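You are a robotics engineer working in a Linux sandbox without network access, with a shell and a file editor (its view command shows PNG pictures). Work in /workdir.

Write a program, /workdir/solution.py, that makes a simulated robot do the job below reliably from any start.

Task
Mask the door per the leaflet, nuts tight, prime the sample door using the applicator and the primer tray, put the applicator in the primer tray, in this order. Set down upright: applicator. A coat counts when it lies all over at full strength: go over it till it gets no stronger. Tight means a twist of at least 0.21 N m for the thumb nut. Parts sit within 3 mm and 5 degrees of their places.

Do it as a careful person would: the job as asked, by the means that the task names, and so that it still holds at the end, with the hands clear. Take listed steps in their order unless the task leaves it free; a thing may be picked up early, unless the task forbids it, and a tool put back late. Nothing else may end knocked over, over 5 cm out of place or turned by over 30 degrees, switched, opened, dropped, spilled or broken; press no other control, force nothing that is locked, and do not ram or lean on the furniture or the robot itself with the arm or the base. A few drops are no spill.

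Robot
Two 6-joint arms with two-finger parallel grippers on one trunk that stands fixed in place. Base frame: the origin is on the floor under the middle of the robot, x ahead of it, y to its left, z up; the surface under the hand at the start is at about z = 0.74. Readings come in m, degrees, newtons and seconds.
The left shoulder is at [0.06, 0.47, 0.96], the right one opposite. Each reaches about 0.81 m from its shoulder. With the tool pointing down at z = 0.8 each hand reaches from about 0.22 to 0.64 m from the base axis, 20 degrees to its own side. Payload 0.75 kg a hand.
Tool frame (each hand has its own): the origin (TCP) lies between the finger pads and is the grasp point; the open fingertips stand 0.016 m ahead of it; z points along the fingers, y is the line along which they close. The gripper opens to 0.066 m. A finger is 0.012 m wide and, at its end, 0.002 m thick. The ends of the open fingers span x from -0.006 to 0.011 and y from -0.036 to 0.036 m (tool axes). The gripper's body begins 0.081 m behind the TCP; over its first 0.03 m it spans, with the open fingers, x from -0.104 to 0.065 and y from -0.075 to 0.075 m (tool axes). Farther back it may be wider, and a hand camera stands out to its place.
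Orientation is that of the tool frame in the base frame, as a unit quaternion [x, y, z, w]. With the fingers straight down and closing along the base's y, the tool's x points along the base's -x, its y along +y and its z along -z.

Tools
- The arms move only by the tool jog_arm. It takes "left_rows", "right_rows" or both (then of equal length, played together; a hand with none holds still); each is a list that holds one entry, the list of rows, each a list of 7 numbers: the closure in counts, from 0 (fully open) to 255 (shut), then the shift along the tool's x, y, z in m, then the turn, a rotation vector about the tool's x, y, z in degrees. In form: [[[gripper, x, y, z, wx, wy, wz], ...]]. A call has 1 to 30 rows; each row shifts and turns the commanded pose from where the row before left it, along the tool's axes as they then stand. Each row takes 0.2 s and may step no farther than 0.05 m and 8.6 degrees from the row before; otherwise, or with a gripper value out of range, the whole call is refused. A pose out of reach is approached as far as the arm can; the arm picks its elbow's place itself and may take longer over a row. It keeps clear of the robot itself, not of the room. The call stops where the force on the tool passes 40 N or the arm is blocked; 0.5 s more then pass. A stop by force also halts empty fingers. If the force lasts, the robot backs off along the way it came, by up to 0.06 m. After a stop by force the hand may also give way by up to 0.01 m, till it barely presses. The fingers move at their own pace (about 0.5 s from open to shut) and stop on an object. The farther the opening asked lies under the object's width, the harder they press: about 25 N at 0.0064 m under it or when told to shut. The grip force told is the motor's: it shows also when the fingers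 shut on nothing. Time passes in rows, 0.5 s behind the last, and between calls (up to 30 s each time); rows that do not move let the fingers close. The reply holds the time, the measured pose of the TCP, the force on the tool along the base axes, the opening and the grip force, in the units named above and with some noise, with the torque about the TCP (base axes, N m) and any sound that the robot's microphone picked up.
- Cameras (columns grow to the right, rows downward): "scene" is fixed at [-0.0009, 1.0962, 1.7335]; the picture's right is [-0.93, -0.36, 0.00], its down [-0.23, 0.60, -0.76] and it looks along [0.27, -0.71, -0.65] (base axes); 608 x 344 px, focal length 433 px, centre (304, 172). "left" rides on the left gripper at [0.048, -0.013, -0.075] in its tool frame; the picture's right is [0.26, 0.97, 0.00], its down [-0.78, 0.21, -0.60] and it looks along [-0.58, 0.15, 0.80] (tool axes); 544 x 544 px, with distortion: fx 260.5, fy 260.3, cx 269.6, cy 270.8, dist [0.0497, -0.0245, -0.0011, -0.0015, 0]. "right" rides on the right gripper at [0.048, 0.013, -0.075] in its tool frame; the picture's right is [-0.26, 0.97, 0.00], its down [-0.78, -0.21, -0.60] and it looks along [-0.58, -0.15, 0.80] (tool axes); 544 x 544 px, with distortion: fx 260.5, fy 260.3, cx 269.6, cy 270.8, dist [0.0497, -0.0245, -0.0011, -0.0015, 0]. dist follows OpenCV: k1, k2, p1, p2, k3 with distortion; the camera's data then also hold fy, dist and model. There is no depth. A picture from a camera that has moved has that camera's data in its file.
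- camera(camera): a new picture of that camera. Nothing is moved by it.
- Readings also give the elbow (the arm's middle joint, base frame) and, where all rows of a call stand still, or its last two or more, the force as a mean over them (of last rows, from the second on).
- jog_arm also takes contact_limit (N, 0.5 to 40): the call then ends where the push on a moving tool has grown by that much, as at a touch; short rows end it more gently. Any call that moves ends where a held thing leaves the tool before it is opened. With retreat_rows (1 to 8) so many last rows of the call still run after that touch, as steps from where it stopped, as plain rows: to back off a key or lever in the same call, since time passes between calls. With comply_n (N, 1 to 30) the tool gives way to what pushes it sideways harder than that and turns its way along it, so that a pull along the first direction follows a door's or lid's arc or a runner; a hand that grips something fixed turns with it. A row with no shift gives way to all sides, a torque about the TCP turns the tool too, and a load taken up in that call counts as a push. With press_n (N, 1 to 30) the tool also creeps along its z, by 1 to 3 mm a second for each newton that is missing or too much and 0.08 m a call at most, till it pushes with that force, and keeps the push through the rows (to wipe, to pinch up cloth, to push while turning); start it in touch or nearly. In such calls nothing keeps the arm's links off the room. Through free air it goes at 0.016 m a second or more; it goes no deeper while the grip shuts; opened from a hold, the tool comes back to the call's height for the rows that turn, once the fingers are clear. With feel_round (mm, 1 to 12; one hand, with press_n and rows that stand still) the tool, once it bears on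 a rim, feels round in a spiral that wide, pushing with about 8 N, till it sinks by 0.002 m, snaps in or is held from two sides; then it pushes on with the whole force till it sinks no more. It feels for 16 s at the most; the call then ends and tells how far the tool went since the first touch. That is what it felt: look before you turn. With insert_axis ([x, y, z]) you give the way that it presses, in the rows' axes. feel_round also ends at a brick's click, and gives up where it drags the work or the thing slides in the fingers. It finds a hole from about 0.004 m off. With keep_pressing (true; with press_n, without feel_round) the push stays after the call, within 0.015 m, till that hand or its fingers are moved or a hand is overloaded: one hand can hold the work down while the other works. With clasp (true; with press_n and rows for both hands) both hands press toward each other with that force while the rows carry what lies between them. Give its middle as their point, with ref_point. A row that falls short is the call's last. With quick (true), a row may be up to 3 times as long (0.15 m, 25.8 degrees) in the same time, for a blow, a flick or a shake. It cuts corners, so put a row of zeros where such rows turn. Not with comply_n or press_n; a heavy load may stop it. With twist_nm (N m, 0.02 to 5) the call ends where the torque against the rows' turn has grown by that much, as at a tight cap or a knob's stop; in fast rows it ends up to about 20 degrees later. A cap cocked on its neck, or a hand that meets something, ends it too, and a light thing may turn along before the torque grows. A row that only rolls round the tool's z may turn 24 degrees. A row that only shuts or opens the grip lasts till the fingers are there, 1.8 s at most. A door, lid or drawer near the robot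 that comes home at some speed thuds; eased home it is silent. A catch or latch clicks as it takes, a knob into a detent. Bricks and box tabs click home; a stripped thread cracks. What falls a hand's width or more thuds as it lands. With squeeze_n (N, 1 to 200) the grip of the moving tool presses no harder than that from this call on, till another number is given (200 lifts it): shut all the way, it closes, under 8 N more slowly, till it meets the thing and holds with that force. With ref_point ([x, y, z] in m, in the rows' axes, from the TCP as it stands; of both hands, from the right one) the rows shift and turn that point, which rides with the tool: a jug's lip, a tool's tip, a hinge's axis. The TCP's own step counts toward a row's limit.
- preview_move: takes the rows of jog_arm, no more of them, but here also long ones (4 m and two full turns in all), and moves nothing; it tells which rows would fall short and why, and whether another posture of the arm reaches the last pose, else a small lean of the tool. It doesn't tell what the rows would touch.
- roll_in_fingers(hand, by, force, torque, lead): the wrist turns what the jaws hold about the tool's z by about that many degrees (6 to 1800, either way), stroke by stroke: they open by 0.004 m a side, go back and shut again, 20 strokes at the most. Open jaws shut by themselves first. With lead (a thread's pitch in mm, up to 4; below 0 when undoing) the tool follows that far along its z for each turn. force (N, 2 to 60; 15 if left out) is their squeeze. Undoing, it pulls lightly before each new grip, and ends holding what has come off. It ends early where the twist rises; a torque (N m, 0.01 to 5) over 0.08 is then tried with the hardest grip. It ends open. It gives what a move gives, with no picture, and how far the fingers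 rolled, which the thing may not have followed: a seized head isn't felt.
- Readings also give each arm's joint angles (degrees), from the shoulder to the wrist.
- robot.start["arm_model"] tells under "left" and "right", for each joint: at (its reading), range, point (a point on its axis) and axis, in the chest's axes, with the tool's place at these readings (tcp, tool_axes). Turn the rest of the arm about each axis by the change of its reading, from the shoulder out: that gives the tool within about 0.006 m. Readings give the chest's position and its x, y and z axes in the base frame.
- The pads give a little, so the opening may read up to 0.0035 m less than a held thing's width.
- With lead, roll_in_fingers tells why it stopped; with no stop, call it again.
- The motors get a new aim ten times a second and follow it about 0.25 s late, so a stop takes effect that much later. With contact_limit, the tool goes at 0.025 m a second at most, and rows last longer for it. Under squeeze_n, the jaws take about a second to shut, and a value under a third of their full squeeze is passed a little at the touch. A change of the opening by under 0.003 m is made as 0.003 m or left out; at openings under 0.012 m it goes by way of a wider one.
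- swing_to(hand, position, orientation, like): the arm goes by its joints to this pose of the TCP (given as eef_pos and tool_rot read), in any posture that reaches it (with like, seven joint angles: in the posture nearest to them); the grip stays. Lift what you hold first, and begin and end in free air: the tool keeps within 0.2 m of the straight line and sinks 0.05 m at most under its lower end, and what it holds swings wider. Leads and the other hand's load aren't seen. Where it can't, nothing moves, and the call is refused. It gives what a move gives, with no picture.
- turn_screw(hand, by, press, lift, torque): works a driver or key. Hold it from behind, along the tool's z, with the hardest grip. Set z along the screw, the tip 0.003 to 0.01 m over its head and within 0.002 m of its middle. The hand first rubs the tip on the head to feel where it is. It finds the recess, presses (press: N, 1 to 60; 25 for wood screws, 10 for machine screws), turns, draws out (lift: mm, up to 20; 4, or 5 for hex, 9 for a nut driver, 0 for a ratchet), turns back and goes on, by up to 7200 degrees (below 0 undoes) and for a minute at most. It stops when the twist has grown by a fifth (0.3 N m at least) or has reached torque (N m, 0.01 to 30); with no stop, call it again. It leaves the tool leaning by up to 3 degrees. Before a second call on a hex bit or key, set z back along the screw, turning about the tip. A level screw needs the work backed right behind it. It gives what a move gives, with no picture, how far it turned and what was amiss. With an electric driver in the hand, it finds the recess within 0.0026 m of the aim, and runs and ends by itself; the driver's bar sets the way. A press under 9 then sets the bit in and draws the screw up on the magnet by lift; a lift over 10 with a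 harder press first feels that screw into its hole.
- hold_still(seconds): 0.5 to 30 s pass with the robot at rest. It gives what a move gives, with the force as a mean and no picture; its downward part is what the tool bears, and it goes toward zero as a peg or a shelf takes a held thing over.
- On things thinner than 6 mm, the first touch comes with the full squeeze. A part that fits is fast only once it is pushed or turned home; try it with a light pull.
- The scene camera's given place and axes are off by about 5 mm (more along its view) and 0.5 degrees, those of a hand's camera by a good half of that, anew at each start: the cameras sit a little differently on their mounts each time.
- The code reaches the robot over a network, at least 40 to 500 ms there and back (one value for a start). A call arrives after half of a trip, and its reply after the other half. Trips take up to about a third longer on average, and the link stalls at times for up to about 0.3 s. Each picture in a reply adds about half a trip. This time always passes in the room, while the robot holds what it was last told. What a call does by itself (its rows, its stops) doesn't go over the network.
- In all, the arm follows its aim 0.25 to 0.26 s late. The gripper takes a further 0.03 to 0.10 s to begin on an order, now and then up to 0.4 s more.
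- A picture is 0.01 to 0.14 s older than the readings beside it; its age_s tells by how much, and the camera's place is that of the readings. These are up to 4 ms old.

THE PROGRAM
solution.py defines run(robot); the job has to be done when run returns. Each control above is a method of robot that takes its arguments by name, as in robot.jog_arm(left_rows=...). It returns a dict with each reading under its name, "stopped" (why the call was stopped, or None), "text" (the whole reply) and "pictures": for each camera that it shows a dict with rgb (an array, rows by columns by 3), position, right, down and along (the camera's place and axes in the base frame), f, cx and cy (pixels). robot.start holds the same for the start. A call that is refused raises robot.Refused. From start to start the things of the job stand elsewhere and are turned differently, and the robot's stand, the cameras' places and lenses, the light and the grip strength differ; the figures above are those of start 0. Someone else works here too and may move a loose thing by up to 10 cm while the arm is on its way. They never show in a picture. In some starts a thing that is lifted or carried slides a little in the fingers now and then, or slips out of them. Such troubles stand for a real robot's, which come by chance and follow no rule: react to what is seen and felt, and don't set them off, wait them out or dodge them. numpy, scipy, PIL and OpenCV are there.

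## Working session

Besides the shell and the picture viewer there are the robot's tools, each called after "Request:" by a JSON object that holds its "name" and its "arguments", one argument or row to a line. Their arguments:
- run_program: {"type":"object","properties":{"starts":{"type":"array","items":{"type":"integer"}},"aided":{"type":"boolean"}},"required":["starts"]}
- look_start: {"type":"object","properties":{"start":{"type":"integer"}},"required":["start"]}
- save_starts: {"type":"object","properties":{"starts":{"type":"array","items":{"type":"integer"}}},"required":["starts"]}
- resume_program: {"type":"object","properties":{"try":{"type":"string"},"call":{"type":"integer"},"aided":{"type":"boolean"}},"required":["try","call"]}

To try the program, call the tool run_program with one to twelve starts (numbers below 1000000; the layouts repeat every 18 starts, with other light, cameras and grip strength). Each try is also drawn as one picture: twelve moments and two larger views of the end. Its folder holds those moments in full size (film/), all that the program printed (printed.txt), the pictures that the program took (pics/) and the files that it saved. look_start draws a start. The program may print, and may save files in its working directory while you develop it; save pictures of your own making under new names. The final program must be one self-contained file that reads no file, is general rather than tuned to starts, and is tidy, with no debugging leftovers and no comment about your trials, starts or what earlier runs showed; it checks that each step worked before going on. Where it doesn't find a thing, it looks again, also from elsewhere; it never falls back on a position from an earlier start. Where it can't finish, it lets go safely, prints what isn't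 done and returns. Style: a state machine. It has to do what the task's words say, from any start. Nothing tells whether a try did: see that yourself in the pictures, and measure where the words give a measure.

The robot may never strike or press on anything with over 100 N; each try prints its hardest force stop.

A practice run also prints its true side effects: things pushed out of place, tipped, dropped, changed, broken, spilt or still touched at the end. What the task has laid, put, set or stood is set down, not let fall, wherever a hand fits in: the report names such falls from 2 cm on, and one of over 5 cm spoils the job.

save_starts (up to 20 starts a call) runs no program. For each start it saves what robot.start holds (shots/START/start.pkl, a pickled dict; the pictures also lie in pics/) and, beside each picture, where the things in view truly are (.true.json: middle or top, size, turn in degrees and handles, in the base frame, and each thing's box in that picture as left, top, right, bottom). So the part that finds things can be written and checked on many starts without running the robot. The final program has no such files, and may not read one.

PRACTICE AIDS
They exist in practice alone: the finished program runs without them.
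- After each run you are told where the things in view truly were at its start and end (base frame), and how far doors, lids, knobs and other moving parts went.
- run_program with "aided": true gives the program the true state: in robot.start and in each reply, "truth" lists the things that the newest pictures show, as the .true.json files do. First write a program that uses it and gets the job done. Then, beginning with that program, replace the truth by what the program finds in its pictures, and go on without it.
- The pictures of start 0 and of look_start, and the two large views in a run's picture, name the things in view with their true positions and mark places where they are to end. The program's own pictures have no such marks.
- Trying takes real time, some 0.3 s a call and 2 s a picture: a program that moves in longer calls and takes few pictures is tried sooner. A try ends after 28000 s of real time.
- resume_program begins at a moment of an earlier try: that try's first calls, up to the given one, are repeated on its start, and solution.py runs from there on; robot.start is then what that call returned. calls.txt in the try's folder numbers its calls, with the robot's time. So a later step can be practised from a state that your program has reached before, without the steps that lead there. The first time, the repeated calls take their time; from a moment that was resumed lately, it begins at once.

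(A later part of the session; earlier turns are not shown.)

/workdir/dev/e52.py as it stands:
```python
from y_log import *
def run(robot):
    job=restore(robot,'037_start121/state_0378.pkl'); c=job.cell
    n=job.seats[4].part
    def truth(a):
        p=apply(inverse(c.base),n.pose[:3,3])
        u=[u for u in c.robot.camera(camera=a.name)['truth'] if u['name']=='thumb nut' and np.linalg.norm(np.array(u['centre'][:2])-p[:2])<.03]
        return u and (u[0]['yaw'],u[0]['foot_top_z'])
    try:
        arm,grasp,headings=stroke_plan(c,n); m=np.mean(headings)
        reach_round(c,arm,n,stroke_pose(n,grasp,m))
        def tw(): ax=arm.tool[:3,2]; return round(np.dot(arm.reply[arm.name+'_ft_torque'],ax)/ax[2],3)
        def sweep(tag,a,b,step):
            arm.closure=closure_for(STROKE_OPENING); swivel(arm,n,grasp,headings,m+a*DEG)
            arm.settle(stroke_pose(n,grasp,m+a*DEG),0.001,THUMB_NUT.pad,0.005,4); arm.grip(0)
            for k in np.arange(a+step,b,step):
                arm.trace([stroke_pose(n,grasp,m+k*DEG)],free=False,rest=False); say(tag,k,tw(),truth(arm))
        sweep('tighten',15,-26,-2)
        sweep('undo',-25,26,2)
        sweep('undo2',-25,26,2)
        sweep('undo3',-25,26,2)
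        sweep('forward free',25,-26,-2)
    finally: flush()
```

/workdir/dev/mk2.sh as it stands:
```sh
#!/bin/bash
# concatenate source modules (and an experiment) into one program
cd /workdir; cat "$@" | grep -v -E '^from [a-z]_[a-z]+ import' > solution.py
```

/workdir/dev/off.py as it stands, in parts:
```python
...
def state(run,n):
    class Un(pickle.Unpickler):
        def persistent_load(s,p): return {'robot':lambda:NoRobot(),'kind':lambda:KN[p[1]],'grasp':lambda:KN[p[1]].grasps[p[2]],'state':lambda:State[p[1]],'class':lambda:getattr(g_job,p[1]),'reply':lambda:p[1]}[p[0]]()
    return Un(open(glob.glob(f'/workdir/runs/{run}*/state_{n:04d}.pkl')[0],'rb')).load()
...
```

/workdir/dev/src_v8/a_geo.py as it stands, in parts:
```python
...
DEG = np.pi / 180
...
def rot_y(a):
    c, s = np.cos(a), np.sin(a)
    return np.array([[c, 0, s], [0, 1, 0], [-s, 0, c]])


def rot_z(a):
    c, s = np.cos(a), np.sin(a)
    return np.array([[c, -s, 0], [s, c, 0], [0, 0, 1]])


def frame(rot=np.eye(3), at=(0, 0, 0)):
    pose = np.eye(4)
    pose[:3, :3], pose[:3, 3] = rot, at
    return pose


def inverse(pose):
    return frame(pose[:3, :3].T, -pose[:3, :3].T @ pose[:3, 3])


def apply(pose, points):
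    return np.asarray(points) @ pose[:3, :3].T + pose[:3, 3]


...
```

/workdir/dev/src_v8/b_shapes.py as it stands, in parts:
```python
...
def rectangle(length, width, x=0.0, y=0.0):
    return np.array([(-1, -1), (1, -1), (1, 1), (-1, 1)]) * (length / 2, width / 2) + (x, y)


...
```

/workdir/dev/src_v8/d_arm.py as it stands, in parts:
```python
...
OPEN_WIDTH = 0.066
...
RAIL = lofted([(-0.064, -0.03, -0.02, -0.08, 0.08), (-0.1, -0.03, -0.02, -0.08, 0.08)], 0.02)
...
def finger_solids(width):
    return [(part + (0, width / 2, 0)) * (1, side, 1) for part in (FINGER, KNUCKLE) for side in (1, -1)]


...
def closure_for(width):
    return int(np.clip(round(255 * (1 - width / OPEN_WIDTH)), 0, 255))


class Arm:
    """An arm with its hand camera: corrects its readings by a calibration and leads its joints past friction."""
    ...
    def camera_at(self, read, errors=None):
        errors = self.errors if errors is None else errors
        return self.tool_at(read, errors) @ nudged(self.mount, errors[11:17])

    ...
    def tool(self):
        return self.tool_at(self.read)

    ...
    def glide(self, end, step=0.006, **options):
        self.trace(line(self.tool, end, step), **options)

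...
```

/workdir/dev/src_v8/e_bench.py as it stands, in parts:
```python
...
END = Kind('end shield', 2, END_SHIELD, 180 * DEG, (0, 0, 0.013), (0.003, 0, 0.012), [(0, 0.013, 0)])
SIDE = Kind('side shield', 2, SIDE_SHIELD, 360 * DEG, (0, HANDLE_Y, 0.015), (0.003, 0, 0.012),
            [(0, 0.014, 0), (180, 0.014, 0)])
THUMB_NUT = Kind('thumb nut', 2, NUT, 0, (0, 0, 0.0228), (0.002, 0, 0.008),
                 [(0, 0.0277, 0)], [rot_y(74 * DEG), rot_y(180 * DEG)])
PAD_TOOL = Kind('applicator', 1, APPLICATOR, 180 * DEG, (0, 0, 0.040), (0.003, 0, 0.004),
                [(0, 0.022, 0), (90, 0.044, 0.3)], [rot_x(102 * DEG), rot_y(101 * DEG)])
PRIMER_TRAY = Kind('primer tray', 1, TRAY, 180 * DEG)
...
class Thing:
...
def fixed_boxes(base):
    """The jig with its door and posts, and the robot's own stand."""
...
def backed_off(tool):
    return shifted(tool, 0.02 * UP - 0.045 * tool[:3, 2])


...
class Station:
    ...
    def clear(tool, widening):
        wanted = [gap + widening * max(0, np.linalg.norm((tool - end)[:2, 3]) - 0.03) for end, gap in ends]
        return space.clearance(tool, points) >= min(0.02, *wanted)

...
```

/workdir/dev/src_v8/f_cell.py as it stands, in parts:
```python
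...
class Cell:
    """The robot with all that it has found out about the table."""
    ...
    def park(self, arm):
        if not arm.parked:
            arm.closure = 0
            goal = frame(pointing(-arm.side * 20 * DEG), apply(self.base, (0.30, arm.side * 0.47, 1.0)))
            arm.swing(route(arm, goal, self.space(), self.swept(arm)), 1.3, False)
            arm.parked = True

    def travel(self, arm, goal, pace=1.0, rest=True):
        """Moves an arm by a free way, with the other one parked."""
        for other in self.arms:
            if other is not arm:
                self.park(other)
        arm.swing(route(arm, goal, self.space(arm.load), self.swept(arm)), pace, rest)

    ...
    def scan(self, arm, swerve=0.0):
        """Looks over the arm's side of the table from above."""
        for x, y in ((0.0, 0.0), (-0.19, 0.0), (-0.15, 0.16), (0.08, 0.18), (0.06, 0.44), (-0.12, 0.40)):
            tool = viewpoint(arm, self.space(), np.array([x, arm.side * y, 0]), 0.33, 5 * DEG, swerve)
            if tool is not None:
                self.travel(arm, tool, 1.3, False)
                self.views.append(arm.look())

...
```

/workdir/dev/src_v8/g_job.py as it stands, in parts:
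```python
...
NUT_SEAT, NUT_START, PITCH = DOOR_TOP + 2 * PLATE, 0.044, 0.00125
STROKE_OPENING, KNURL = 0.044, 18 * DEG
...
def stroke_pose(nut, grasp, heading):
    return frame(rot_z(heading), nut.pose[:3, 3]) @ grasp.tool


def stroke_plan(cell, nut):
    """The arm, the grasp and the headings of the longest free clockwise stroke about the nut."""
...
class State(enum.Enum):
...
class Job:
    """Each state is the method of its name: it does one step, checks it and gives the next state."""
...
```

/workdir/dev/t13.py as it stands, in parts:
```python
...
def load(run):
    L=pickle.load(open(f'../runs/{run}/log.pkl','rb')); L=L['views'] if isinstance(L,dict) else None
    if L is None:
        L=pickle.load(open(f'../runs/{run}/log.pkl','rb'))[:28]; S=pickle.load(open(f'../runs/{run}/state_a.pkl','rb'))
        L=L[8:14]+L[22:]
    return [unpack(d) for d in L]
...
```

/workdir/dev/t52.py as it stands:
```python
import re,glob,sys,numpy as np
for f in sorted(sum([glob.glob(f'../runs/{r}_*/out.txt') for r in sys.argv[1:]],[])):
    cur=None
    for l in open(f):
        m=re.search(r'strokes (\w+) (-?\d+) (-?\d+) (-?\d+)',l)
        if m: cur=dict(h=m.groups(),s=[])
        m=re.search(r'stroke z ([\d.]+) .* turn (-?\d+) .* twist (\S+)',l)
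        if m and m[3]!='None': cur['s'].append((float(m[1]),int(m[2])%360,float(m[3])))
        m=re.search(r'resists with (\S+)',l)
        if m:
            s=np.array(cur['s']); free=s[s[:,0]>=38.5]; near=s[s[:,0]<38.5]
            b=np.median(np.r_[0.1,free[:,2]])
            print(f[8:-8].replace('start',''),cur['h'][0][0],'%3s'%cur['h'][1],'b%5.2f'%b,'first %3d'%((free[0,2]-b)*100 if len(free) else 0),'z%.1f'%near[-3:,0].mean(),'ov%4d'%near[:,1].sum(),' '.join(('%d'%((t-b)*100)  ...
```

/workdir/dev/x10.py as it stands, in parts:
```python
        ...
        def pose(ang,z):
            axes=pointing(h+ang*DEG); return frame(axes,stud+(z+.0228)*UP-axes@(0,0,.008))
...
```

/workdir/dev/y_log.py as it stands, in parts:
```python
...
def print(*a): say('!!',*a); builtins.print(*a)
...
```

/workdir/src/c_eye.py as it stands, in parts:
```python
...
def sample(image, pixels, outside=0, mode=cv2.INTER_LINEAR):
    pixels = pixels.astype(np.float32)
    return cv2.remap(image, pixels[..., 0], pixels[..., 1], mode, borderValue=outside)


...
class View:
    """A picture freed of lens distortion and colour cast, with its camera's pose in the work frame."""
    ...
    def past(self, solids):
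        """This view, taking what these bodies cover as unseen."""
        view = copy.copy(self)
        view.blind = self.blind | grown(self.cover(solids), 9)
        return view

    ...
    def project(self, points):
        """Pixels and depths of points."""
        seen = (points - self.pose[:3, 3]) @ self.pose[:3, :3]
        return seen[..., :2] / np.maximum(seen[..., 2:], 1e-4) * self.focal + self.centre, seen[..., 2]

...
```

View /workdir/view/a.png

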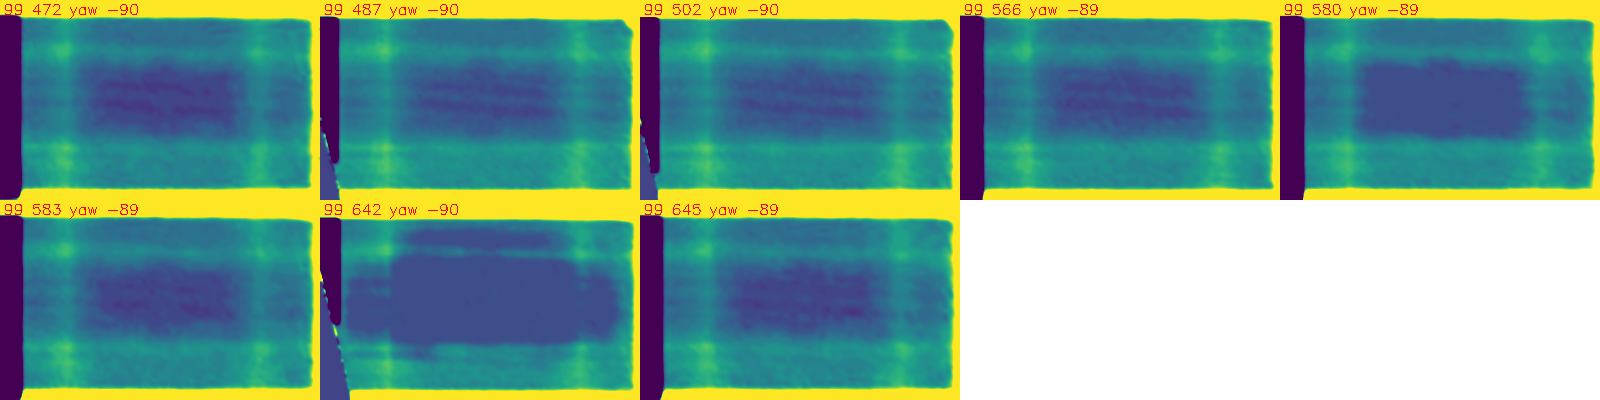

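```bash
cd /workdir && ls runs/051_start1107/state* | tr '\n' ' '; sed -e "s#037_start121/state_0378#051_start1107/state_0446#" -e "/sweep('undo3'/d" -e "/forward free/d" dev/e52.py > dev/e55.py; dev/mk2.sh src/[a-g]_*.py dev/y_log.py dev/e55.py; grep -E "tighten|undo " runs/038_start121/out.txt | awk '{printf "%s %s %s %s | ", $2,$3,$4,$5}'
```

```text
runs/051_start1107/state_0068.pkl runs/051_start1107/state_0090.pkl runs/051_start1107/state_0093.pkl runs/051_start1107/state_0095.pkl runs/051_start1107/state_0120.pkl runs/051_start1107/state_0141.pkl runs/051_start1107/state_0163.pkl runs/051_start1107/state_0185.pkl runs/051_start1107/state_0211.pkl runs/051_start1107/state_0236.pkl runs/051_start1107/state_0446.pkl runs/051_start1107/state_0528.pkl runs/051_start1107/state_0549.pkl runs/051_start1107/state_0580.pkl runs/051_start1107/state_0595.pkl runs/051_start1107/state_0624.pkl tighten 13 0.009 (-109.0, | tighten 11 -0.018 (-109.0, | tighten 9 -0.048 (-109.0, | tighten 7 0.138 (-109.0, | tighten 5 0.087 (-109.0, | tighten 3 0.237 (-109.0, | tighten 1 0.31 (-109.0, | tighten -1 0.293 (-109.0, | tighten -3 0.221 (-109.0, | tighten -5 0.223 (-110.0, | tighten -7 0.231 (-110.0, | tighten -9 0.217 (-110.0, | tighten -11 0.001 (-110.0, | tighten -13 0.147 (-110.0, | tighten -15 0.071 (-110.0, | tighten -17 0.032 (-110.0, | tighten -19 0.03 (-110.0, | tighten -21 0.044 (-110.0, | tighten -23 -0.059 (-110.0, | tighten -25 0.084 (-110.0, | undo -23 -0.137 (-110.0, | undo -21 -0.301 (-109.0, | undo -19 -0.263 (-109.0, | undo -17 -0.172 (-109.0, | undo -15 -0.246 (-109.0, | undo -13 -0.165 (-109.0, | undo -11 -0.19 (-108.0, | undo -9 -0.188 (-108.0, | undo -7 -0.105 (-108.0, | undo -5 -0.055 (-108.0, | undo -3 -0.07 (-108.0, | undo -1 -0.009 (-108.0, | undo 1 0.037 (-108.0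, | undo 3 0.056 (-108.0, | undo 5 -0.12 (-108.0, | undo 7 -0.153 (-108.0, | undo 9 -0.196 (-107.0, | undo 11 -0.199 (-107.0, | undo 13 -0.248 (-107.0, | undo 15 -0.231 (-106.0, | undo 17 -0.188 (-106.0, | undo 19 -0.106 (-106.0, | undo 21 -0.11 (-106.0, | undo 23 -0.124 (-106.0, | undo 25 -0.182 (-106.0, | 
```

Request:
{"name": "resume_program", "arguments": {
  "try": "051_start1107",
  "call": 446,
  "aided": true
}}

```text
start 1107: the program ran to its end; ended at 1178 s after 153 calls; force stops 0; side effects: mask nut1 is still touched; picture: runs/052_start1107/film.png
truly, at the start (base frame, m): end shield middle [0.472, 0.288, 0.75], turned -107.0 degrees; side shield middle [0.558, 0.403, 0.751], turned 0.0 degrees; end shield middle [0.294, -0.251, 0.75], turned -179.0 degrees; side shield middle [0.456, 0.522, 0.751], turned 1.0 degrees; thumb nut middle [0.373, -0.22, 0.754], turned 160.0 degrees; thumb nut middle [0.429, -0.242, 0.754], turned -79.0 degrees; applicator middle [0.394, -0.119, 0.769], turned 72.0 degrees; sample door middle [0.445, 0.08, 0.761], turned -90.0 degrees; primer tray middle [0.536, -0.306, 0.749], turned 73.0 degrees; mask tray top [0.536, -0.306, 0.744], turned 73.0 degrees
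truly, at the end (base frame, m): end shield middle [0.444, 0.181, 0.781], turned -90.0 degrees; side shield middle [0.528, 0.08, 0.781], turned -90.0 degrees; end shield middle [0.445, -0.02, 0.781], turned -90.0 degrees; side shield middle [0.362, 0.079, 0.781], turned 90.0 degrees; thumb nut middle [0.337, 0.08, 0.798], turned 79.0 degrees; thumb nut middle [0.553, 0.08, 0.79], turned -152.0 degrees; applicator middle [0.394, -0.119, 0.769], turned 72.0 degrees; sample door middle [0.445, 0.08, 0.761], turned -90.0 degrees; primer tray middle [0.536, -0.306, 0.749], turned 73.0 degrees; mask tray top [0.536, -0.306, 0.744], turned 73.0 degrees; leaflet middle [0.751, 0.02, 0.873], turned -85.0 degrees
```

```bash
cd /workdir && for t in "tighten" "undo " "undo2"; do grep -E " $t" runs/052_start1107/out.txt | awk '{printf "%s %s %s | ", $3,$4,$5}'; echo; echo; done; cd dev; python t52.py 042 051 | cut -c1-150
```

```text
13 0.201 (-172.0, | 11 0.144 (-172.0, | 9 0.14 (-172.0, | 7 0.097 (-172.0, | 5 0.004 (-172.0, | 3 0.082 (-172.0, | 1 0.337 (-173.0, | -1 0.366 (-173.0, | -3 0.5 (-173.0, | -5 0.58 (-173.0, | -7 0.375 (-173.0, | -9 0.374 (-173.0, | -11 0.396 (-174.0, | -13 0.311 (-174.0, | -15 0.373 (-174.0, | -17 0.25 (-174.0, | -19 0.204 (-174.0, | -21 0.181 (-174.0, | -23 0.228 (-174.0, | -25 0.09 (-174.0, | 

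-23 -0.268 (-174.0, | -21 -0.321 (-174.0, | -19 -0.322 (-173.0, | -17 -0.265 (-173.0, | -15 -0.338 (-173.0, | -13 -0.169 (-173.0, | -11 -0.149 (-172.0, | -9 -0.144 (-172.0, | -7 -0.157 (-172.0, | -5 -0.039 (-172.0, | -3 -0.057 (-172.0, | -1 -0.129 (-172.0, | 1 -0.171 (-172.0, | 3 -0.286 (-171.0, | 5 -0.389 (-171.0, | 7 -0.388 (-171.0, | 9 -0.417 (-171.0, | 11 -0.32 (-170.0, | 13 -0.36 (-170.0, | 15 -0.282 (-170.0, | 17 -0.316 (-170.0, | 19 -0.312 (-169.0, | 21 -0.175 (-169.0, | 23 -0.237 (-169.0, | 25 -0.17 (-169.0, | 

-23 -0.239 (-169.0, | -21 -0.405 (-168.0, | -19 -0.41 (-168.0, | -17 -0.336 (-168.0, | -15 -0.482 (-167.0, | -13 -0.326 (-167.0, | -11 -0.27 (-167.0, | -9 -0.291 (-166.0, | -7 -0.26 (-166.0, | -5 -0.21 (-166.0, | -3 -0.283 (-166.0, | -1 -0.119 (-166.0, | 1 -0.119 (-165.0, | 3 -0.022 (-165.0, | 5 -0.013 (-165.0, | 7 -0.146 (-165.0, | 9 -0.248 (-165.0, | 11 -0.396 (-164.0, | 13 -0.398 (-163.0, | 15 -0.381 (-161.0, | 17 -0.361 (-159.0, | 19 -0.429 (-157.0, | 21 -0.305 (-155.0, | 23 -0.306 (-154.0, | 25 -0.338 (-152.0, | 

042_138 l  14 b 0.05 first  -3 z37.1 ov 646 (0) -7 (-3) -11 2 24 12 27 11 21
042_138 l   0 b 0.05 first  -9 z36.7 ov 569 (-3) (0) 8 (7) 0 45 21 44
042_140 l  14 b-0.05 first   2 z36.4 ov 650 (1) (-3) (3) -1 -5 4 -2 48 43 48
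042_140 l   0 b 0.12 first   3 z36.7 ov 576 (3) 9 2 -14 3 -10 15 21 30 30
042_141 l   7 b 0.01 first   2 z36.2 ov 798 (4) (-3) -2 (-2) 1 3 2 -6 2 39 43 31
042_141 l   0 b 0.02 first   6 z36.3 ov 610 (2) 3 8 5 9 9 6 5 35 41 43
042_142 l  35 b 0.05 first -41 z36.5 ov 855 (3) (-21) (-19) -22 -8 -18 -32 -28 7 13 21 9 21 8 8 24
042_142 l   0 b 0.10 first  -6 z35.6 ov 813 (-3) 3 -5 2 -1 -6 0 1 -3 -2 -5 11 38 19 39 36
042_143 l  42 b-0.18 first  -6 z36.9 ov 502 (1) (2) (-4) -8 4 -3 4 37 34 26
042_143 l   0 b 0.10 first   1 z36.6 ov 769 (0) -8 -4 0 -2 -1 1 18 10 15 24 6 16 25 13 22
042_144 r  42 b-0.17 first  -8 z36.8 ov 613 10 -8 0 -2 12 5 -2 5 -3 -2 12 49 48 20 44
042_144 r   0 b 0.07 first  -1 z36.2 ov 896 (-2) (0) -2 6 -5 3 0 1 -2 19 16 39 -1 50 20 34
042_145 l   0 b 0.06 first  -3 z35.8 ov1013 (1) (-4) 1 -3 5 -2 2 -3 1 0 4 47 -1 17 9 20 12 12 25 22
042_145 l   0 b 0.08 first -11 z36.1 ov 799 (4) -2 (1) 4 7 -9 1 8 3 39 40 30
042_146 l   0 b 0.07 first  -5 z36.0 ov 613 (1) 0 -2 1 -7 0 2 3 41 40 11 45
042_146 l   0 b 0.08 first  -3 z36.0 ov 812 (-2) 5 (-8) 5 -10 -5 -3 -9 -6 6 51 28 36
042_147 l  42 b-0.13 first  -9 z37.0 ov 494 (9) (-7) (-13) (-4) 34 7 34 0 32
042_147 l   0 b 0.10 first  -2 z36.3 ov 751 (3) -10 (-6) 0 3 -2 0 10 10 20 26 15 29 40
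042_148 l  14 b 0.07 first  -7 z36.4 ov 692 (-7) (1) -1 -2 -15 -18 -7 -11 40 33 12 46
042_148 l   0 b 0.12 first -15 z37.3 ov 696 (-15) (0) 2 (11) 42 8 53 13 43
042_149 l   0 b 0.05 first   2 z36.3 ov 587 (-4) (0) -1 0 9 42 30 35
042_149 l   0 b 0.10 first -13 z36.9 ov 658 (1) (-9) -6 (4) -7 0 37 7 28 5 24
051_1014 r  42 b-0.05 first -18 z36.8 ov 732 (2) (-12) (-6) -11 -14 -6 17 0 36 15 11 30 -1 12 21
051_1014 l   0 b 0.08 first  -3 z36.7 ov 662 (1) (-2) 0 -4 10 8 35 8 38 26
051_1025 l  42 b-0.07 first -22 z36.5 ov 849 (-6) (-26) (-5) (-26) (2) -1 -13 -14 -19 3 -3 32 20 2 35 1 44
051_1025 l   0 b 0.10 first   0 z36.7 ov 756 (-1) (0) -4 (-9) -7 -8 -7 -6 26 33 54
051_1036 l  28 b-0.04 first   0 z36.7 ov 548 (4) (0) (-8) -13 -3 1 29 32 27
051_1036 l   0 b 0.10 first  -5 z36.3 ov 578 (-1) -4 -4 -4 -13 -11 27 31 3 25
051_1039 l  35 b 0.01 first -16 z36.8 ov 671 (-4) (-18) -16 -18 -7 22 4 8 0 10 21 2 7 24
051_1039 l   0 b 0.04 first  -1 z36.2 ov 656 (-5) -2 1 -2 -3 0 7 -6 43 13 24 7 24
051_1056 l  14 b-0.02 first  -3 z37.2 ov 452 (-1) -1 (-6) (12) 34 24 37
051_1056 l   0 b 0.10 first  -5 z37.0 ov 939 (-8) -1 (-11) 3 17 16 16 -2 26 10 15 21 4 18 20 10 26
051_1067 l   0 b 0.06 first   0 z36.6 ov 564 (-5) -5 -3 2 -1 -2 -4 37 31 41
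051_1067 l   0 b 0.08 first   1 z36.3 ov 668 (-6) -8 -10 -8 -11 -4 0 -7 17 14 23 32 40
051_1072 l  28 b 0.01 first -16 z36.5 ov 590 (-17) (1) -20 -14 -19 -15 -13 35 31 -2 43
051_1072 l   0 b 0.04 first   7 z36.1 ov 575 (5) 1 -6 -6 -2 -3 -1 1 52 23 28
051_1095 l   7 b 0.05 first  -6 z36.9 ov 660 (-3) (-2) 5 6 20 33 15 23 1 18 31
051_1095 l   0 b 0.06 first  -6 z37.1 ov 636 (5) (-5) 0 (-5) (33) 33 40
051_1102 l  14 b 0.02 first  -6 z36.4 ov 705 (1) (-3) (-7) -6 2 -10 3 17 20 32 45 29
051_1102 l   0 b 0.10 first  -2 z36.2 ov 766 (-8) -1 (0) 3 -1 -1 -7 10 22 25 30
051_1107 l  35 b 0.09 first -27 z36.4 ov2142 (8) (-14) -19 -31 -23 -19 -22 7 35 -8 9 14 7 5 -1 4 25 -5 10 0 2 16 0 8 0 -2
051_1107 l   0 b 0.09 first   0 z36.2 ov 615 (-9) -2 (-4) 0 -7 2 5 42 53 18 22
051_1153 l   0 b 0.10 first  -4 z36.1 ov 670 (-4) -3 -6 -9 -1 1 -4 32 17 20 34 17 43
051_1153 l   0 b 0.04 first   6 z37.1 ov 555 (0) (5) (45) 26 37
051_139 l  35 b-0.05 first -12 z37.3 ov 611 (-3) (-6) -15 29 18 24 0 11 14 15 29
051_139 l   0 b 0.07 first   1 z36.8 ov 565 (3) (-9) 1 0 1 22 62 24
```

```bash
cd /workdir/dev && cat lay.py; echo ------; cat p3.py; echo -----; grep -l "random" *.py
```

```text
import json,glob,numpy as np
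def layout(s):
    seen={}
    for f in glob.glob(f'/workdir/shots/{s}/pics/*.true.json'):
        for t in json.load(open(f))['things']:
            if 'centre' in t: seen[(t['name'],tuple(t['centre']))]=t
    return sorted(seen.values(),key=lambda t:(t['name'],-t['centre'][1]))
if __name__=='__main__':
  for s in range(18):
    print(s,' | '.join('%s %.2f %.2f %d'%(t['name'].replace(' ','')[:5],*t['centre'][:2],t['yaw']) for t in layout(s)))
------
import p2
from p2 import *
def yaw_of(p): return np.arctan2(p[1,0],p[0,0])
p2.yaw_of=yaw_of
rng=np.random.default_rng(0)
for s in range(0,18,int(sys.argv[1])):
  for rep in range(2):
    p2.out=out=[]; c=world(s); j=Job(None); j.cell=c; t0=time.time()
    for seat in j.seats[:4]:
        if not c.loose(seat.kind): c.things.append(Thing(seat.kind,np.eye(4)))
        p=c.loose(seat.kind)[0]; p.pose=seat.pose; p.mounted=True
    if not c.loose(THUMB_NUT): continue
    nut=c.loose(THUMB_NUT)[rep%len(c.loose(THUMB_NUT))]; yaw=rng.uniform(0,6.28)
    nut.pose=frame(rot_z(yaw),nut.pose[:3,3])@THUMB_NUT.rests[1]@frame(rot_z(rng.uniform(0,6.28)))
    try: c.fetch(nut,[c.station(nut,[j.seats[4+rep].pose])])
    except Trouble as e: out.append('!!! %s'%e)
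    print(s,'yaw %d'%(yaw/DEG),*out,'%.0fs'%(time.time()-t0),flush=True)
-----
e2.py
e3.py
e4.py
p3.py
t5.py
x1.py
x3.py
x_cal.py
z_drop.py
z_drop2.py
```

```bash
cd /workdir/dev && cat p2.py; python lay.py | cut -c1-260
```

```text
from util import *
from g_job import *
from lay import layout
KN={k.name:k for k in KINDS}
class Rb: pass
def world(s):
    L=layout(s); d=[t for t in L if t['name']=='sample door'][0]; c=Cell.__new__(Cell); c.base=inverse(frame(at=(*d['centre'][:2],.74)))
    r=Rb(); r.start=pickle.load(open(f'../shots/{s}/start.pkl','rb')); c.arms=[Arm(r,h,c.base) for h in('left','right')]
    c.things=[Thing(KN[t['name']],frame(rot_z((t['yaw']+(90 if t['name']=='end shield' else 0))*DEG),(*apply(c.base,t['centre'])[:2],0))) for t in L if t['name'] in KN]
    c.fixed=fixed_boxes(c.base); lf=[t for t in L if t['name']=='leaflet']
    x,y,yaw=(*apply(c.base,lf[0]['centre'])[:2],lf[0]['yaw']+90) if lf else (.32,-.03,0)
    c.leaflet=[(frame(rot_z(yaw*DEG),(x,y,0))@frame(rot_y(27*DEG),(-.09,0,0)),(-0.012, -0.23, 0), (0.1, 0.23, 0.31))]
    def take(arm,thing,grasp): arm.load,arm.grasp,arm.hold=thing,grasp,grasp.tool; out.append('%s%d/%d'%(arm.name[0].upper(),round(grasp.lean/DEG),round(grasp.heading/DEG)))
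    def put(arm,st):
        cost,(p,*_)=st.best(arm,arm.grasp); arm.load.pose=p; arm.load=None; out.append('>(%.2f %.2f %.3f %d; %.1f)'%(*p[:3,3],yaw_of(p)/DEG,cost))
    c.take,c.put=take,put
    return c
if __name__=='__main__':
  for s in map(int,sys.argv[1:]) if sys.argv[1:] else range(18):
    out=[]; c=world(s); t0=time.time(); j=Job(None); j.cell=c
    try:
      for seat in j.seats:
        if not c.loose(seat.kind): continue
        plans={p:(best_leg(c.arms,seat.kind,[c.station(p,[q]) for q in (p.pose,seat.pose)])[0],np.linalg.norm((p.pose-seat.pose)[:3,3])) for p in c.loose(seat.kind)}; part=min(plans,key=plans.get); out.append('| %s %.1f'%(seat.name[0]+seat.kind.name[0],plans[part][0]))
        arm,(goal,)=c.fetch(part,[c.station(part,[seat.pose])]); arm.load=None; seat.part,part.pose,part.mounted=part,goal.copy(),True
      out.append('\n    ')
      for seat in j.seats[4:]:
        if seat.part: a,g,h=stroke_plan(c,seat.part); out.append('| turn %s%d %d'%(a.name[0],round(g.lean/DEG),round((h[0]-h[-1])/DEG)))
      ap=j.the(PAD_TOOL); panel=c.station(ap,[pose for turn in np.arange(6) * 30 * DEG for pose in panel_poses(turn, 0.007)])
      out.append('| dip'); st=j.tray_station(); a,_=c.fetch(ap,[st,panel],[wipe_station(c,ap)]); ap.wet=True; out.append('%.1f'%st.best(a,a.grasp)[0])
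      out.append('| wipe'); st=wipe_station(c,ap); a,_=c.fetch(ap,[st],[j.tray_station()]); out.append('%.1f'%st.best(a,a.grasp)[0])
      out.append('| stow'); st=j.tray_station(); a,_=c.fetch(ap,[st]); out.append('%.1f'%st.best(a,a.grasp)[0])
    except Trouble as e: out.append('!!! %s'%e)
    print(s,*out,'%.0fs'%(time.time()-t0),flush=True)
0 appli 0.33 -0.05 97 | endsh 0.54 0.16 -96 | endsh 0.57 -0.24 97 | prime 0.36 -0.28 86 | sampl 0.49 -0.02 -90 | sides 0.45 0.46 103 | sides 0.49 0.27 2 | thumb 0.52 -0.40 -41 | thumb 0.61 -0.45 -11
1 appli 0.34 -0.29 -69 | endsh 0.55 0.37 -91 | endsh 0.38 -0.11 -174 | leafl 0.76 0.10 -89 | prime 0.52 -0.06 27 | sampl 0.45 0.18 -90 | sides 0.45 0.62 155 | sides 0.47 0.46 -4 | thumb 0.29 -0.15 -74 | thumb 0.49 -0.31 23
2 appli 0.28 -0.17 23 | endsh 0.42 0.32 -92 | endsh 0.35 -0.06 -80 | leafl 0.69 0.13 -95 | prime 0.48 -0.18 -90 | sampl 0.40 0.13 -90 | sides 0.38 0.62 29 | sides 0.38 0.42 -1 | thumb 0.67 -0.17 -67 | thumb 0.39 -0.30 -116
3 appli 0.51 -0.44 -83 | endsh 0.56 0.27 95 | endsh 0.49 -0.12 -90 | prime 0.71 -0.20 102 | sampl 0.49 0.08 -90 | sides 0.46 0.57 27 | sides 0.53 0.37 0 | thumb 0.47 -0.20 -98 | thumb 0.43 -0.40 98
4 appli 0.45 -0.36 130 | endsh 0.41 0.35 -88 | endsh 0.43 -0.03 -91 | prime 0.46 -0.23 174 | sampl 0.45 0.13 -90 | sides 0.44 0.63 -39 | sides 0.57 0.45 -3 | thumb 0.28 0.09 -22 | thumb 0.42 -0.12 -175
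5 appli 0.29 0.01 -81 | endsh 0.45 0.38 -91 | endsh 0.46 -0.05 -68 | leafl 0.75 0.20 -80 | prime 0.42 -0.29 -142 | sampl 0.45 0.18 -90 | sides 0.54 0.62 11 | sides 0.46 0.47 -3 | thumb 0.46 -0.17 -111 | thumb 0.30 -0.25 -176
6 appli 0.37 -0.41 8 | endsh 0.43 0.19 -90 | endsh 0.49 -0.21 -92 | leafl 0.71 0.09 -81 | prime 0.74 -0.31 -95 | sampl 0.45 -0.02 -90 | sides 0.46 0.49 -23 | sides 0.42 0.31 -164 | thumb 0.28 -0.04 -79 | thumb 0.32 -0.18 54
7 appli 0.45 -0.18 -6 | endsh 0.48 0.26 -91 | endsh 0.44 -0.10 -90 | prime 0.55 -0.31 -115 | sampl 0.45 0.08 -90 | sides 0.50 0.53 -8 | sides 0.49 0.37 -5 | thumb 0.31 -0.28 54 | thumb 0.37 -0.30 -108
8 appli 0.50 -0.40 -87 | endsh 0.58 0.23 -92 | endsh 0.48 -0.18 -82 | prime 0.66 -0.40 41 | sampl 0.49 0.03 -90 | sides 0.51 0.52 -176 | sides 0.44 0.34 8 | thumb 0.46 -0.27 -46 | thumb 0.40 -0.41 -160
9 appli 0.39 -0.12 72 | endsh 0.47 0.29 -107 | endsh 0.29 -0.25 -179 | leafl 0.75 0.02 -85 | prime 0.54 -0.31 73 | sampl 0.45 0.08 -90 | sides 0.46 0.52 1 | sides 0.56 0.40 0 | thumb 0.37 -0.22 160 | thumb 0.43 -0.24 -79
10 appli 0.32 -0.24 140 | endsh 0.38 0.29 -90 | endsh 0.42 -0.13 -89 | prime 0.51 -0.23 93 | sampl 0.45 0.08 -90 | sides 0.46 0.53 -22 | sides 0.46 0.39 -1 | thumb 0.31 -0.06 17 | thumb 0.60 -0.23 -94
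11 appli 0.36 -0.28 -123 | endsh 0.50 0.22 -97 | endsh 0.46 -0.17 -101 | prime 0.49 -0.32 88 | sampl 0.49 0.03 -90 | sides 0.58 0.53 -2 | sides 0.55 0.33 2 | thumb 0.60 -0.26 112 | thumb 0.61 -0.38 3
12 appli 0.35 -0.21 38 | endsh 0.46 0.32 -94 | endsh 0.45 -0.09 -90 | prime 0.43 -0.31 91 | sampl 0.45 0.13 -90 | sides 0.50 0.60 50 | sides 0.48 0.41 4 | thumb 0.27 0.04 -19 | thumb 0.33 -0.02 -165
13 appli 0.54 -0.32 135 | endsh 0.43 0.27 81 | endsh 0.43 -0.13 -96 | leafl 0.71 0.09 -81 | prime 0.41 -0.36 106 | sampl 0.45 0.08 -90 | sides 0.40 0.55 -34 | sides 0.41 0.38 -2 | thumb 0.53 -0.21 -130 | thumb 0.27 -0.33 170
14 appli 0.31 -0.16 -87 | endsh 0.41 0.31 -88 | endsh 0.51 -0.12 -93 | prime 0.62 -0.27 -79 | sampl 0.45 0.13 -90 | sides 0.48 0.59 -57 | sides 0.42 0.41 2 | thumb 0.47 -0.27 73 | thumb 0.47 -0.36 159
15 appli 0.32 -0.41 94 | endsh 0.40 0.28 -89 | endsh 0.42 -0.20 2 | prime 0.55 -0.23 170 | sampl 0.40 0.08 -90 | sides 0.46 0.53 21 | sides 0.37 0.36 -2 | thumb 0.34 -0.20 -19 | thumb 0.32 -0.27 -144
16 appli 0.24 -0.16 -26 | endsh 0.38 0.21 97 | endsh 0.42 -0.16 -84 | prime 0.50 -0.29 -117 | sampl 0.40 0.03 -90 | sides 0.39 0.50 47 | sides 0.43 0.31 4 | thumb 0.39 -0.27 26 | thumb 0.35 -0.40 168
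17 appli 0.33 -0.20 77 | endsh 0.52 0.28 -94 | endsh 0.49 -0.12 -93 | prime 0.62 -0.23 -90 | sampl 0.49 0.08 -90 | sides 0.48 0.55 -54 | sides 0.47 0.37 2 | thumb 0.30 0.05 -104
```

```bash
cd /workdir/dev && nproc && cat > p4.py <<'E'
from util import *
import g_job
from g_job import *
import multiprocessing as mp, traceback
cv2.setNumThreads(1)
class Rb:
    class Refused(Exception): pass
def yaw_of(p): return np.arctan2(p[1,0],p[0,0])
def foot(kind,pose):
    return cv2.convexHull(np.float32(apply(pose,np.concatenate(kind.shape.solids))[:,:2]))[:,0]
def gap(a,b):
    if cv2.intersectConvexConvex(a,b)[0]>0: return -1
    return min(min(-cv2.pointPolygonTest(b,(float(x),float(y)),True) for x,y in a),min(-cv2.pointPolygonTest(a,(float(x),float(y)),True) for x,y in b))
def world(seed):
    rng=np.random.default_rng(seed); U=rng.uniform
    while True:
        dx,dy=rng.choice([.395,.445,.495]),rng.choice([-.02,.03,.08,.13,.18])
        lx,ly,lyaw=U(.27,.34),U(-.10,.11),U(-10,10)*DEG
        leaf=frame(rot_z(lyaw),(lx,ly,0))@frame(rot_y(27*DEG),(-.09,0,0))
        polys=[np.float32(rectangle(.24,.25)),np.float32(apply(frame(rot_z(lyaw),leaf[:3,3]),np.c_[rectangle(.12,.42,.06),np.zeros(4)])[:,:2])]; things=[]
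        spec=[(END,(.37,.58),(dy+.17,dy+.24),18),(SIDE,(.36,.58),(dy+.27,dy+.34),9),(SIDE,(.37,.59),(dy+.42,min(.64,dy+.52)),180),
              (END,(.29,.58),(dy-.34,dy-.16),180),(PRIMER_TRAY,(.34,.75),(-.42,-.04),180),(PAD_TOOL,(.24,.56),(-.46,.04),180),(THUMB_NUT,(.26,.68),(-.46,.12),0),(THUMB_NUT,(.26,.68),(-.46,.12),0)]
        for kind,X,Y,a in spec:
            for _ in range(200):
                x,y=U(*X),U(*Y); p=frame(rot_z((U(-a,a)+180*(kind is SIDE and rng.random()<.2))*DEG),(x-dx,y-dy,0)); f=foot(kind,p)
                if np.hypot(x-.06,abs(y)-.47)<.72 and f[:,0].min()>-.195 and f[:,0].min()+dx>.16 and min(gap(f,q) for q in polys)>(.015 if kind in(END,SIDE) else .03): break
            else: break
            polys.append(f); things.append(Thing(kind,p))
        else: break
    c=Cell.__new__(Cell); c.base=inverse(frame(at=(dx,dy,.74)))
    r=Rb(); r.start=pickle.load(open(f'../shots/{1000+seed%160}/start.pkl','rb')); c.robot=r; c.arms=[Arm(r,h,c.base) for h in('left','right')]
    for a in c.arms: a.errors=a.errors+rng.normal(size=len(a.SPREAD))*a.SPREAD*np.r_[[.6]*6,.3,.3,[.6]*15]
    c.things=things; c.fixed=fixed_boxes(c.base); c.leaflet=[(leaf,(-0.012, -0.23, 0), (0.1, 0.23, 0.31))]; c.views=[]; c.handled=set()
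    return c,(dx,dy)
out=[]
def play(a,path,rest=True,free=True):
    a.read=np.array(path[-1]); a.parked=False
    a.width=max(OPEN_WIDTH*(1-a.closure/255),0) if a.closure<255 else a.width
Arm.play=play
def grip(a,w): a.closure=closure_for(w); a.width=w if w else a.span
Arm.grip=grip
Arm.settle=lambda a,goal,*r,**k: a.glide(goal)
def look(c,a):
    if a.load: a.load.pose=a.tool@inverse(a.hold)
Cell.look=look; Cell.watch=lambda c,a,t,r=None: c.look(a)
_take=Cell.take
def take(c,a,t,g):
    a.span=g.span; out.append('%s:%s%d'%(t.kind.name[0],a.name[0].upper(),round(g.lean/DEG))); _take(c,a,t,g)
Cell.take=take
def sits(c,a,s,p): return True
g_job.sits=sits; g_job.PRESS=0.004
def run_down(c,n):
    a,g,h=stroke_plan(c,n); out.append('turn%s%d'%(a.name[0],np.ptp(h)/DEG)); t=stroke_pose(n,g,np.mean(h)); a.closure=closure_for(STROKE_OPENING)
    c.travel(a,backed_off(t)); a.glide(t); n.pose[2,3]=NUT_SEAT; a.glide(backed_off(a.tool)); return .3
g_job.run_down=run_down
g_job.coat_warmth=lambda c,a: np.zeros(20)
def seen(c):
    K=np.array([[260.5,0,269.6],[0,260.3,270.8]]); n=np.zeros(len(c.things))
    for a in c.arms:
        c.park(a)
    for a in c.arms:
        def lk(a=a):
            v=View.__new__(View); v.pose=a.camera_at(a.read); v.focal=np.array([260.5,260.3]); v.centre=np.array([269.6,270.8]); v.size=(544,544); v.blind=np.zeros(v.size,bool)
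            return v.past([apply(a.tool,s) for s in finger_solids(.066)+[RAIL]])
        a.look=lk; c.scan(a)
    for v in c.views:
        for k,t in enumerate(c.things):
            px,d=v.project(apply(t.pose,t.kind.shape.points)); n[k]+=((sample(v.blind.astype(np.float32),px[None],1)[0]<.5)&(d>.05)&(d<.55)).mean()>.7
    c.views=[]; return n
def one(seed):
    out.clear(); c,door=world(seed); j=Job(c.robot); j.cell=c; t0=time.time()
    desc=' '.join('%s(%.2f %.2f %d)'%(t.kind.name[0],*(t.pose[:2,3]+door),yaw_of(t.pose)/DEG) for t in c.things)
    try:
        n=seen(c); j.state=State.MOUNT
        while j.state is not State.DONE: j.state=getattr(j,j.state.name.lower())()
        bad=None
    except Trouble as e: bad='%s: %s @ %s'%(j.state.name,e,' < '.join(f.name for f in traceback.extract_tb(e.__traceback__)[::-1][:4]))
    return seed,door,bad,n,' '.join(out),desc,time.time()-t0
g_job.print=lambda *a:None
if __name__=='__main__':
    seeds=range(int(sys.argv[1]),int(sys.argv[2])) if sys.argv[1]!='-' else map(int,sys.argv[2:])
    for seed,door,bad,n,o,desc,t in mp.Pool(int(os.environ.get('N',2))).imap(one,seeds) if (os:=__import__('os')) else 0:
        print(seed,'door %.3f %.2f'%door,'BAD '+bad if bad else 'ok','seen',int(n.min()),o,'%.0fs'%t,('\n      '+desc+' '+str(n)) if bad or n.min()<1 else '',flush=True)
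E
timeout 560 python p4.py 0 24
```

```text
2
0 door 0.495 0.13 ok seen 1 e:L7 e:R-42 s:L-35 s:L0 t:L42 t:R35 turnl90 turnl210 a:R49 a:L21 a:R49 13s 
1 door 0.445 0.08 BAD MOUNT: the thumb nut cannot be brought to its place @ fetch < mount < one seen 1 e:L0 e:R-14 s:L-28 s:L-7 t:R-14 t:L28 14s 
      e(0.44 0.28 11) s(0.42 0.40 -3) s(0.59 0.60 80) e(0.44 -0.24 44) p(0.58 -0.32 122) a(0.30 -0.42 127) t(0.62 0.05 0) t(0.38 -0.46 0) [5. 1. 2. 4. 3. 1. 3. 2.]
2 door 0.495 0.03 ok seen 1 e:L7 e:R-14 s:L-42 s:L-14 t:R49 t:R21 turnl59 turnl210 a:R-42 a:L42 a:R35 15s 
3 door 0.495 -0.02 ok seen 2 e:L21 e:R-14 s:L-42 s:R-42 s:L42 t:R42 t:R14 turnr50 turnr210 a:R49 12s 
4 door 0.495 0.18 BAD DIP: the applicator cannot be brought to its place @ fetch < over_tray < dip < one seen 1 e:L0 e:L-35 s:L-14 s:L-7 t:R14 t:L21 t:R49 turnl130 turnl210 15s 
      e(0.50 0.38 10) s(0.46 0.48 5) s(0.45 0.64 -25) e(0.47 -0.03 159) p(0.61 -0.37 0) a(0.40 -0.21 165) t(0.41 -0.33 0) t(0.54 -0.18 0) [6. 1. 3. 3. 1. 1. 1. 4.]
5 door 0.495 0.18 BAD DIP: the applicator cannot be brought to its place @ fetch < over_tray < dip < one seen 1 e:L0 e:R42 e:L-28 s:L-14 s:L0 t:R14 t:L21 t:R49 turnl130 turnl210 15s 
      e(0.51 0.37 -2) s(0.57 0.51 6) s(0.48 0.63 -158) e(0.55 -0.00 -173) p(0.63 -0.42 1) a(0.38 -0.36 -63) t(0.60 -0.28 0) t(0.55 -0.20 0) [6. 2. 3. 4. 1. 1. 1. 3.]
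6 door 0.445 0.08 ok seen 1 e:L0 e:R-21 s:L-21 s:L0 t:R0 t:L21 t:R21 turnl130 turnl210 a:R-42 a:L21 a:R42 22s 
7 door 0.495 0.13 ok seen 1 e:L0 e:R-21 e:L42 s:L21 s:L0 t:R7 t:L28 t:R-42 turnl100 turnl210 a:R49 a:L21 a:R49 18s 
8 door 0.495 0.03 ok seen 1 e:L7 e:R21 s:L-42 s:L7 t:R28 t:L35 t:R21 turnl59 turnl210 a:R-28 a:L42 a:R-35 16s 
9 door 0.445 0.18 BAD MOUNT: the end shield cannot be brought to its place @ fetch < mount < one seen 1 e:L-7 1s 
      e(0.44 0.40 -7) s(0.58 0.51 7) s(0.49 0.64 -147) e(0.57 -0.14 -98) p(0.37 -0.07 94) a(0.34 -0.37 34) t(0.51 -0.30 0) t(0.49 -0.10 0) [6. 1. 4. 3. 2. 1. 1. 5.]
10 door 0.495 0.18 BAD DIP: the applicator cannot be brought to its place @ fetch < over_tray < dip < one seen 1 e:L0 e:L42 s:L14 s:L-7 t:R14 t:L21 t:R21 t:L14 turnl130 turnl210 19s 
      e(0.48 0.36 6) s(0.55 0.48 8) s(0.42 0.63 36) e(0.33 -0.14 -90) p(0.50 -0.17 121) a(0.50 -0.04 106) t(0.45 -0.30 0) t(0.64 -0.33 0) [6. 2. 3. 2. 3. 5. 2. 1.]
11 door 0.395 -0.02 ok seen 1 e:L0 e:R0 s:L-28 s:L-7 t:R21 t:R-14 turnr130 turnl210 a:R-35 14s 
12 door 0.445 0.03 ok seen 1 e:L0 e:R7 s:L-28 s:L0 t:R42 t:R-21 turnl99 turnl210 a:R42 12s 
13 door 0.495 0.18 BAD DIP: the applicator cannot be brought to its place @ fetch < over_tray < dip < one seen 1 e:L-7 e:R-35 e:L28 s:L-14 s:L0 t:R28 t:L21 t:R7 t:L14 turnl130 turnl210 20s 
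      e(0.43 0.41 -15) s(0.53 0.52 0) s(0.47 0.63 172) e(0.54 -0.09 -83) p(0.59 -0.35 104) a(0.38 -0.23 -70) t(0.65 -0.24 0) t(0.46 -0.24 0) [5. 2. 3. 5. 1. 1. 3. 3.]
14 door 0.395 0.18 ok seen 0 e:L-7 e:R42 s:L0 s:L0 t:L7 t:R-42 turnl210 turnl210 a:R-42 a:L0 a:R49 16s 
      e(0.42 0.40 16) s(0.53 0.52 4) s(0.52 0.63 178) e(0.41 -0.15 -97) p(0.53 -0.20 179) a(0.53 -0.39 141) t(0.35 0.01 0) t(0.32 -0.43 0) [5. 0. 3. 4. 2. 2. 5. 1.]
15 door 0.495 0.13 ok seen 1 e:L0 e:R-14 e:R42 s:L14 s:L-7 t:L42 t:R35 turnl110 turnl210 a:R42 a:L21 a:R42 14s 
16 door 0.445 0.08 ok seen 1 e:L0 e:R-14 s:L14 s:L-7 t:R49 t:R-28 turnl130 turnl210 a:R-28 a:L21 a:R28 21s 
17 door 0.495 0.18 ok seen 0 e:L0 e:R0 e:L35 s:L14 s:L-7 t:L28 t:R42 turnl119 turnl210 a:R49 a:L14 a:R49 13s 
      e(0.50 0.40 -17) s(0.44 0.52 1) s(0.51 0.63 5) e(0.45 -0.14 147) p(0.44 -0.42 -74) a(0.38 -0.20 -175) t(0.33 -0.01 0) t(0.60 -0.37 0) [5. 0. 3. 4. 1. 1. 1. 1.]
18 door 0.495 0.03 ok seen 1 e:L14 e:R14 s:L-42 s:L-14 t:R49 t:R14 turnl59 turnl210 a:R-28 a:L42 a:R-28 15s 
19 door 0.445 0.08 ok seen 1 e:L0 e:R-21 s:L-14 s:L-7 t:L28 t:R21 turnl119 turnl210 a:R-28 a:L21 a:R-28 15s 
20 door 0.495 0.03 BAD MOUNT: the side shield cannot be brought to its place @ fetch < mount < one seen 2 e:L14 e:R21 1s 
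      e(0.58 0.25 -1) s(0.51 0.35 -175) s(0.53 0.47 12) e(0.53 -0.29 -24) p(0.46 -0.40 -91) a(0.34 -0.17 -154) t(0.42 -0.15 0) t(0.58 -0.24 0) [5. 4. 3. 4. 2. 4. 4. 4.]
21 door 0.395 0.13 ok seen 0 e:L0 e:R-21 s:L-14 s:L-7 t:R28 t:L14 t:R28 turnl210 turnl210 a:R-35 a:L7 a:R35 22s 
      e(0.50 0.37 -2) s(0.38 0.47 -176) s(0.41 0.62 0) e(0.40 -0.17 -118) p(0.60 -0.32 -174) a(0.26 -0.16 -65) t(0.65 -0.45 0) t(0.58 -0.13 0) [4. 3. 2. 4. 1. 2. 0. 3.]
22 door 0.495 0.03 ok seen 1 e:L7 e:R21 s:L-42 s:L-7 t:L35 t:R21 turnl60 turnl210 a:R35 a:L42 a:R35 13s 
23 door 0.395 0.13 BAD MOUNT: there is no free way for the right arm @ route < travel < hover < thread_on seen 1 e:L0 e:R28 s:L0 s:L0 t:R-7 t:L14 t:R-42 10s 
      e(0.51 0.36 -10) s(0.55 0.47 -8) s(0.46 0.63 28) e(0.33 -0.08 -11) p(0.66 -0.30 88) a(0.41 -0.44 76) t(0.38 -0.21 0) t(0.68 -0.20 0) [4. 1. 2. 2. 1. 2. 3. 3.]
```

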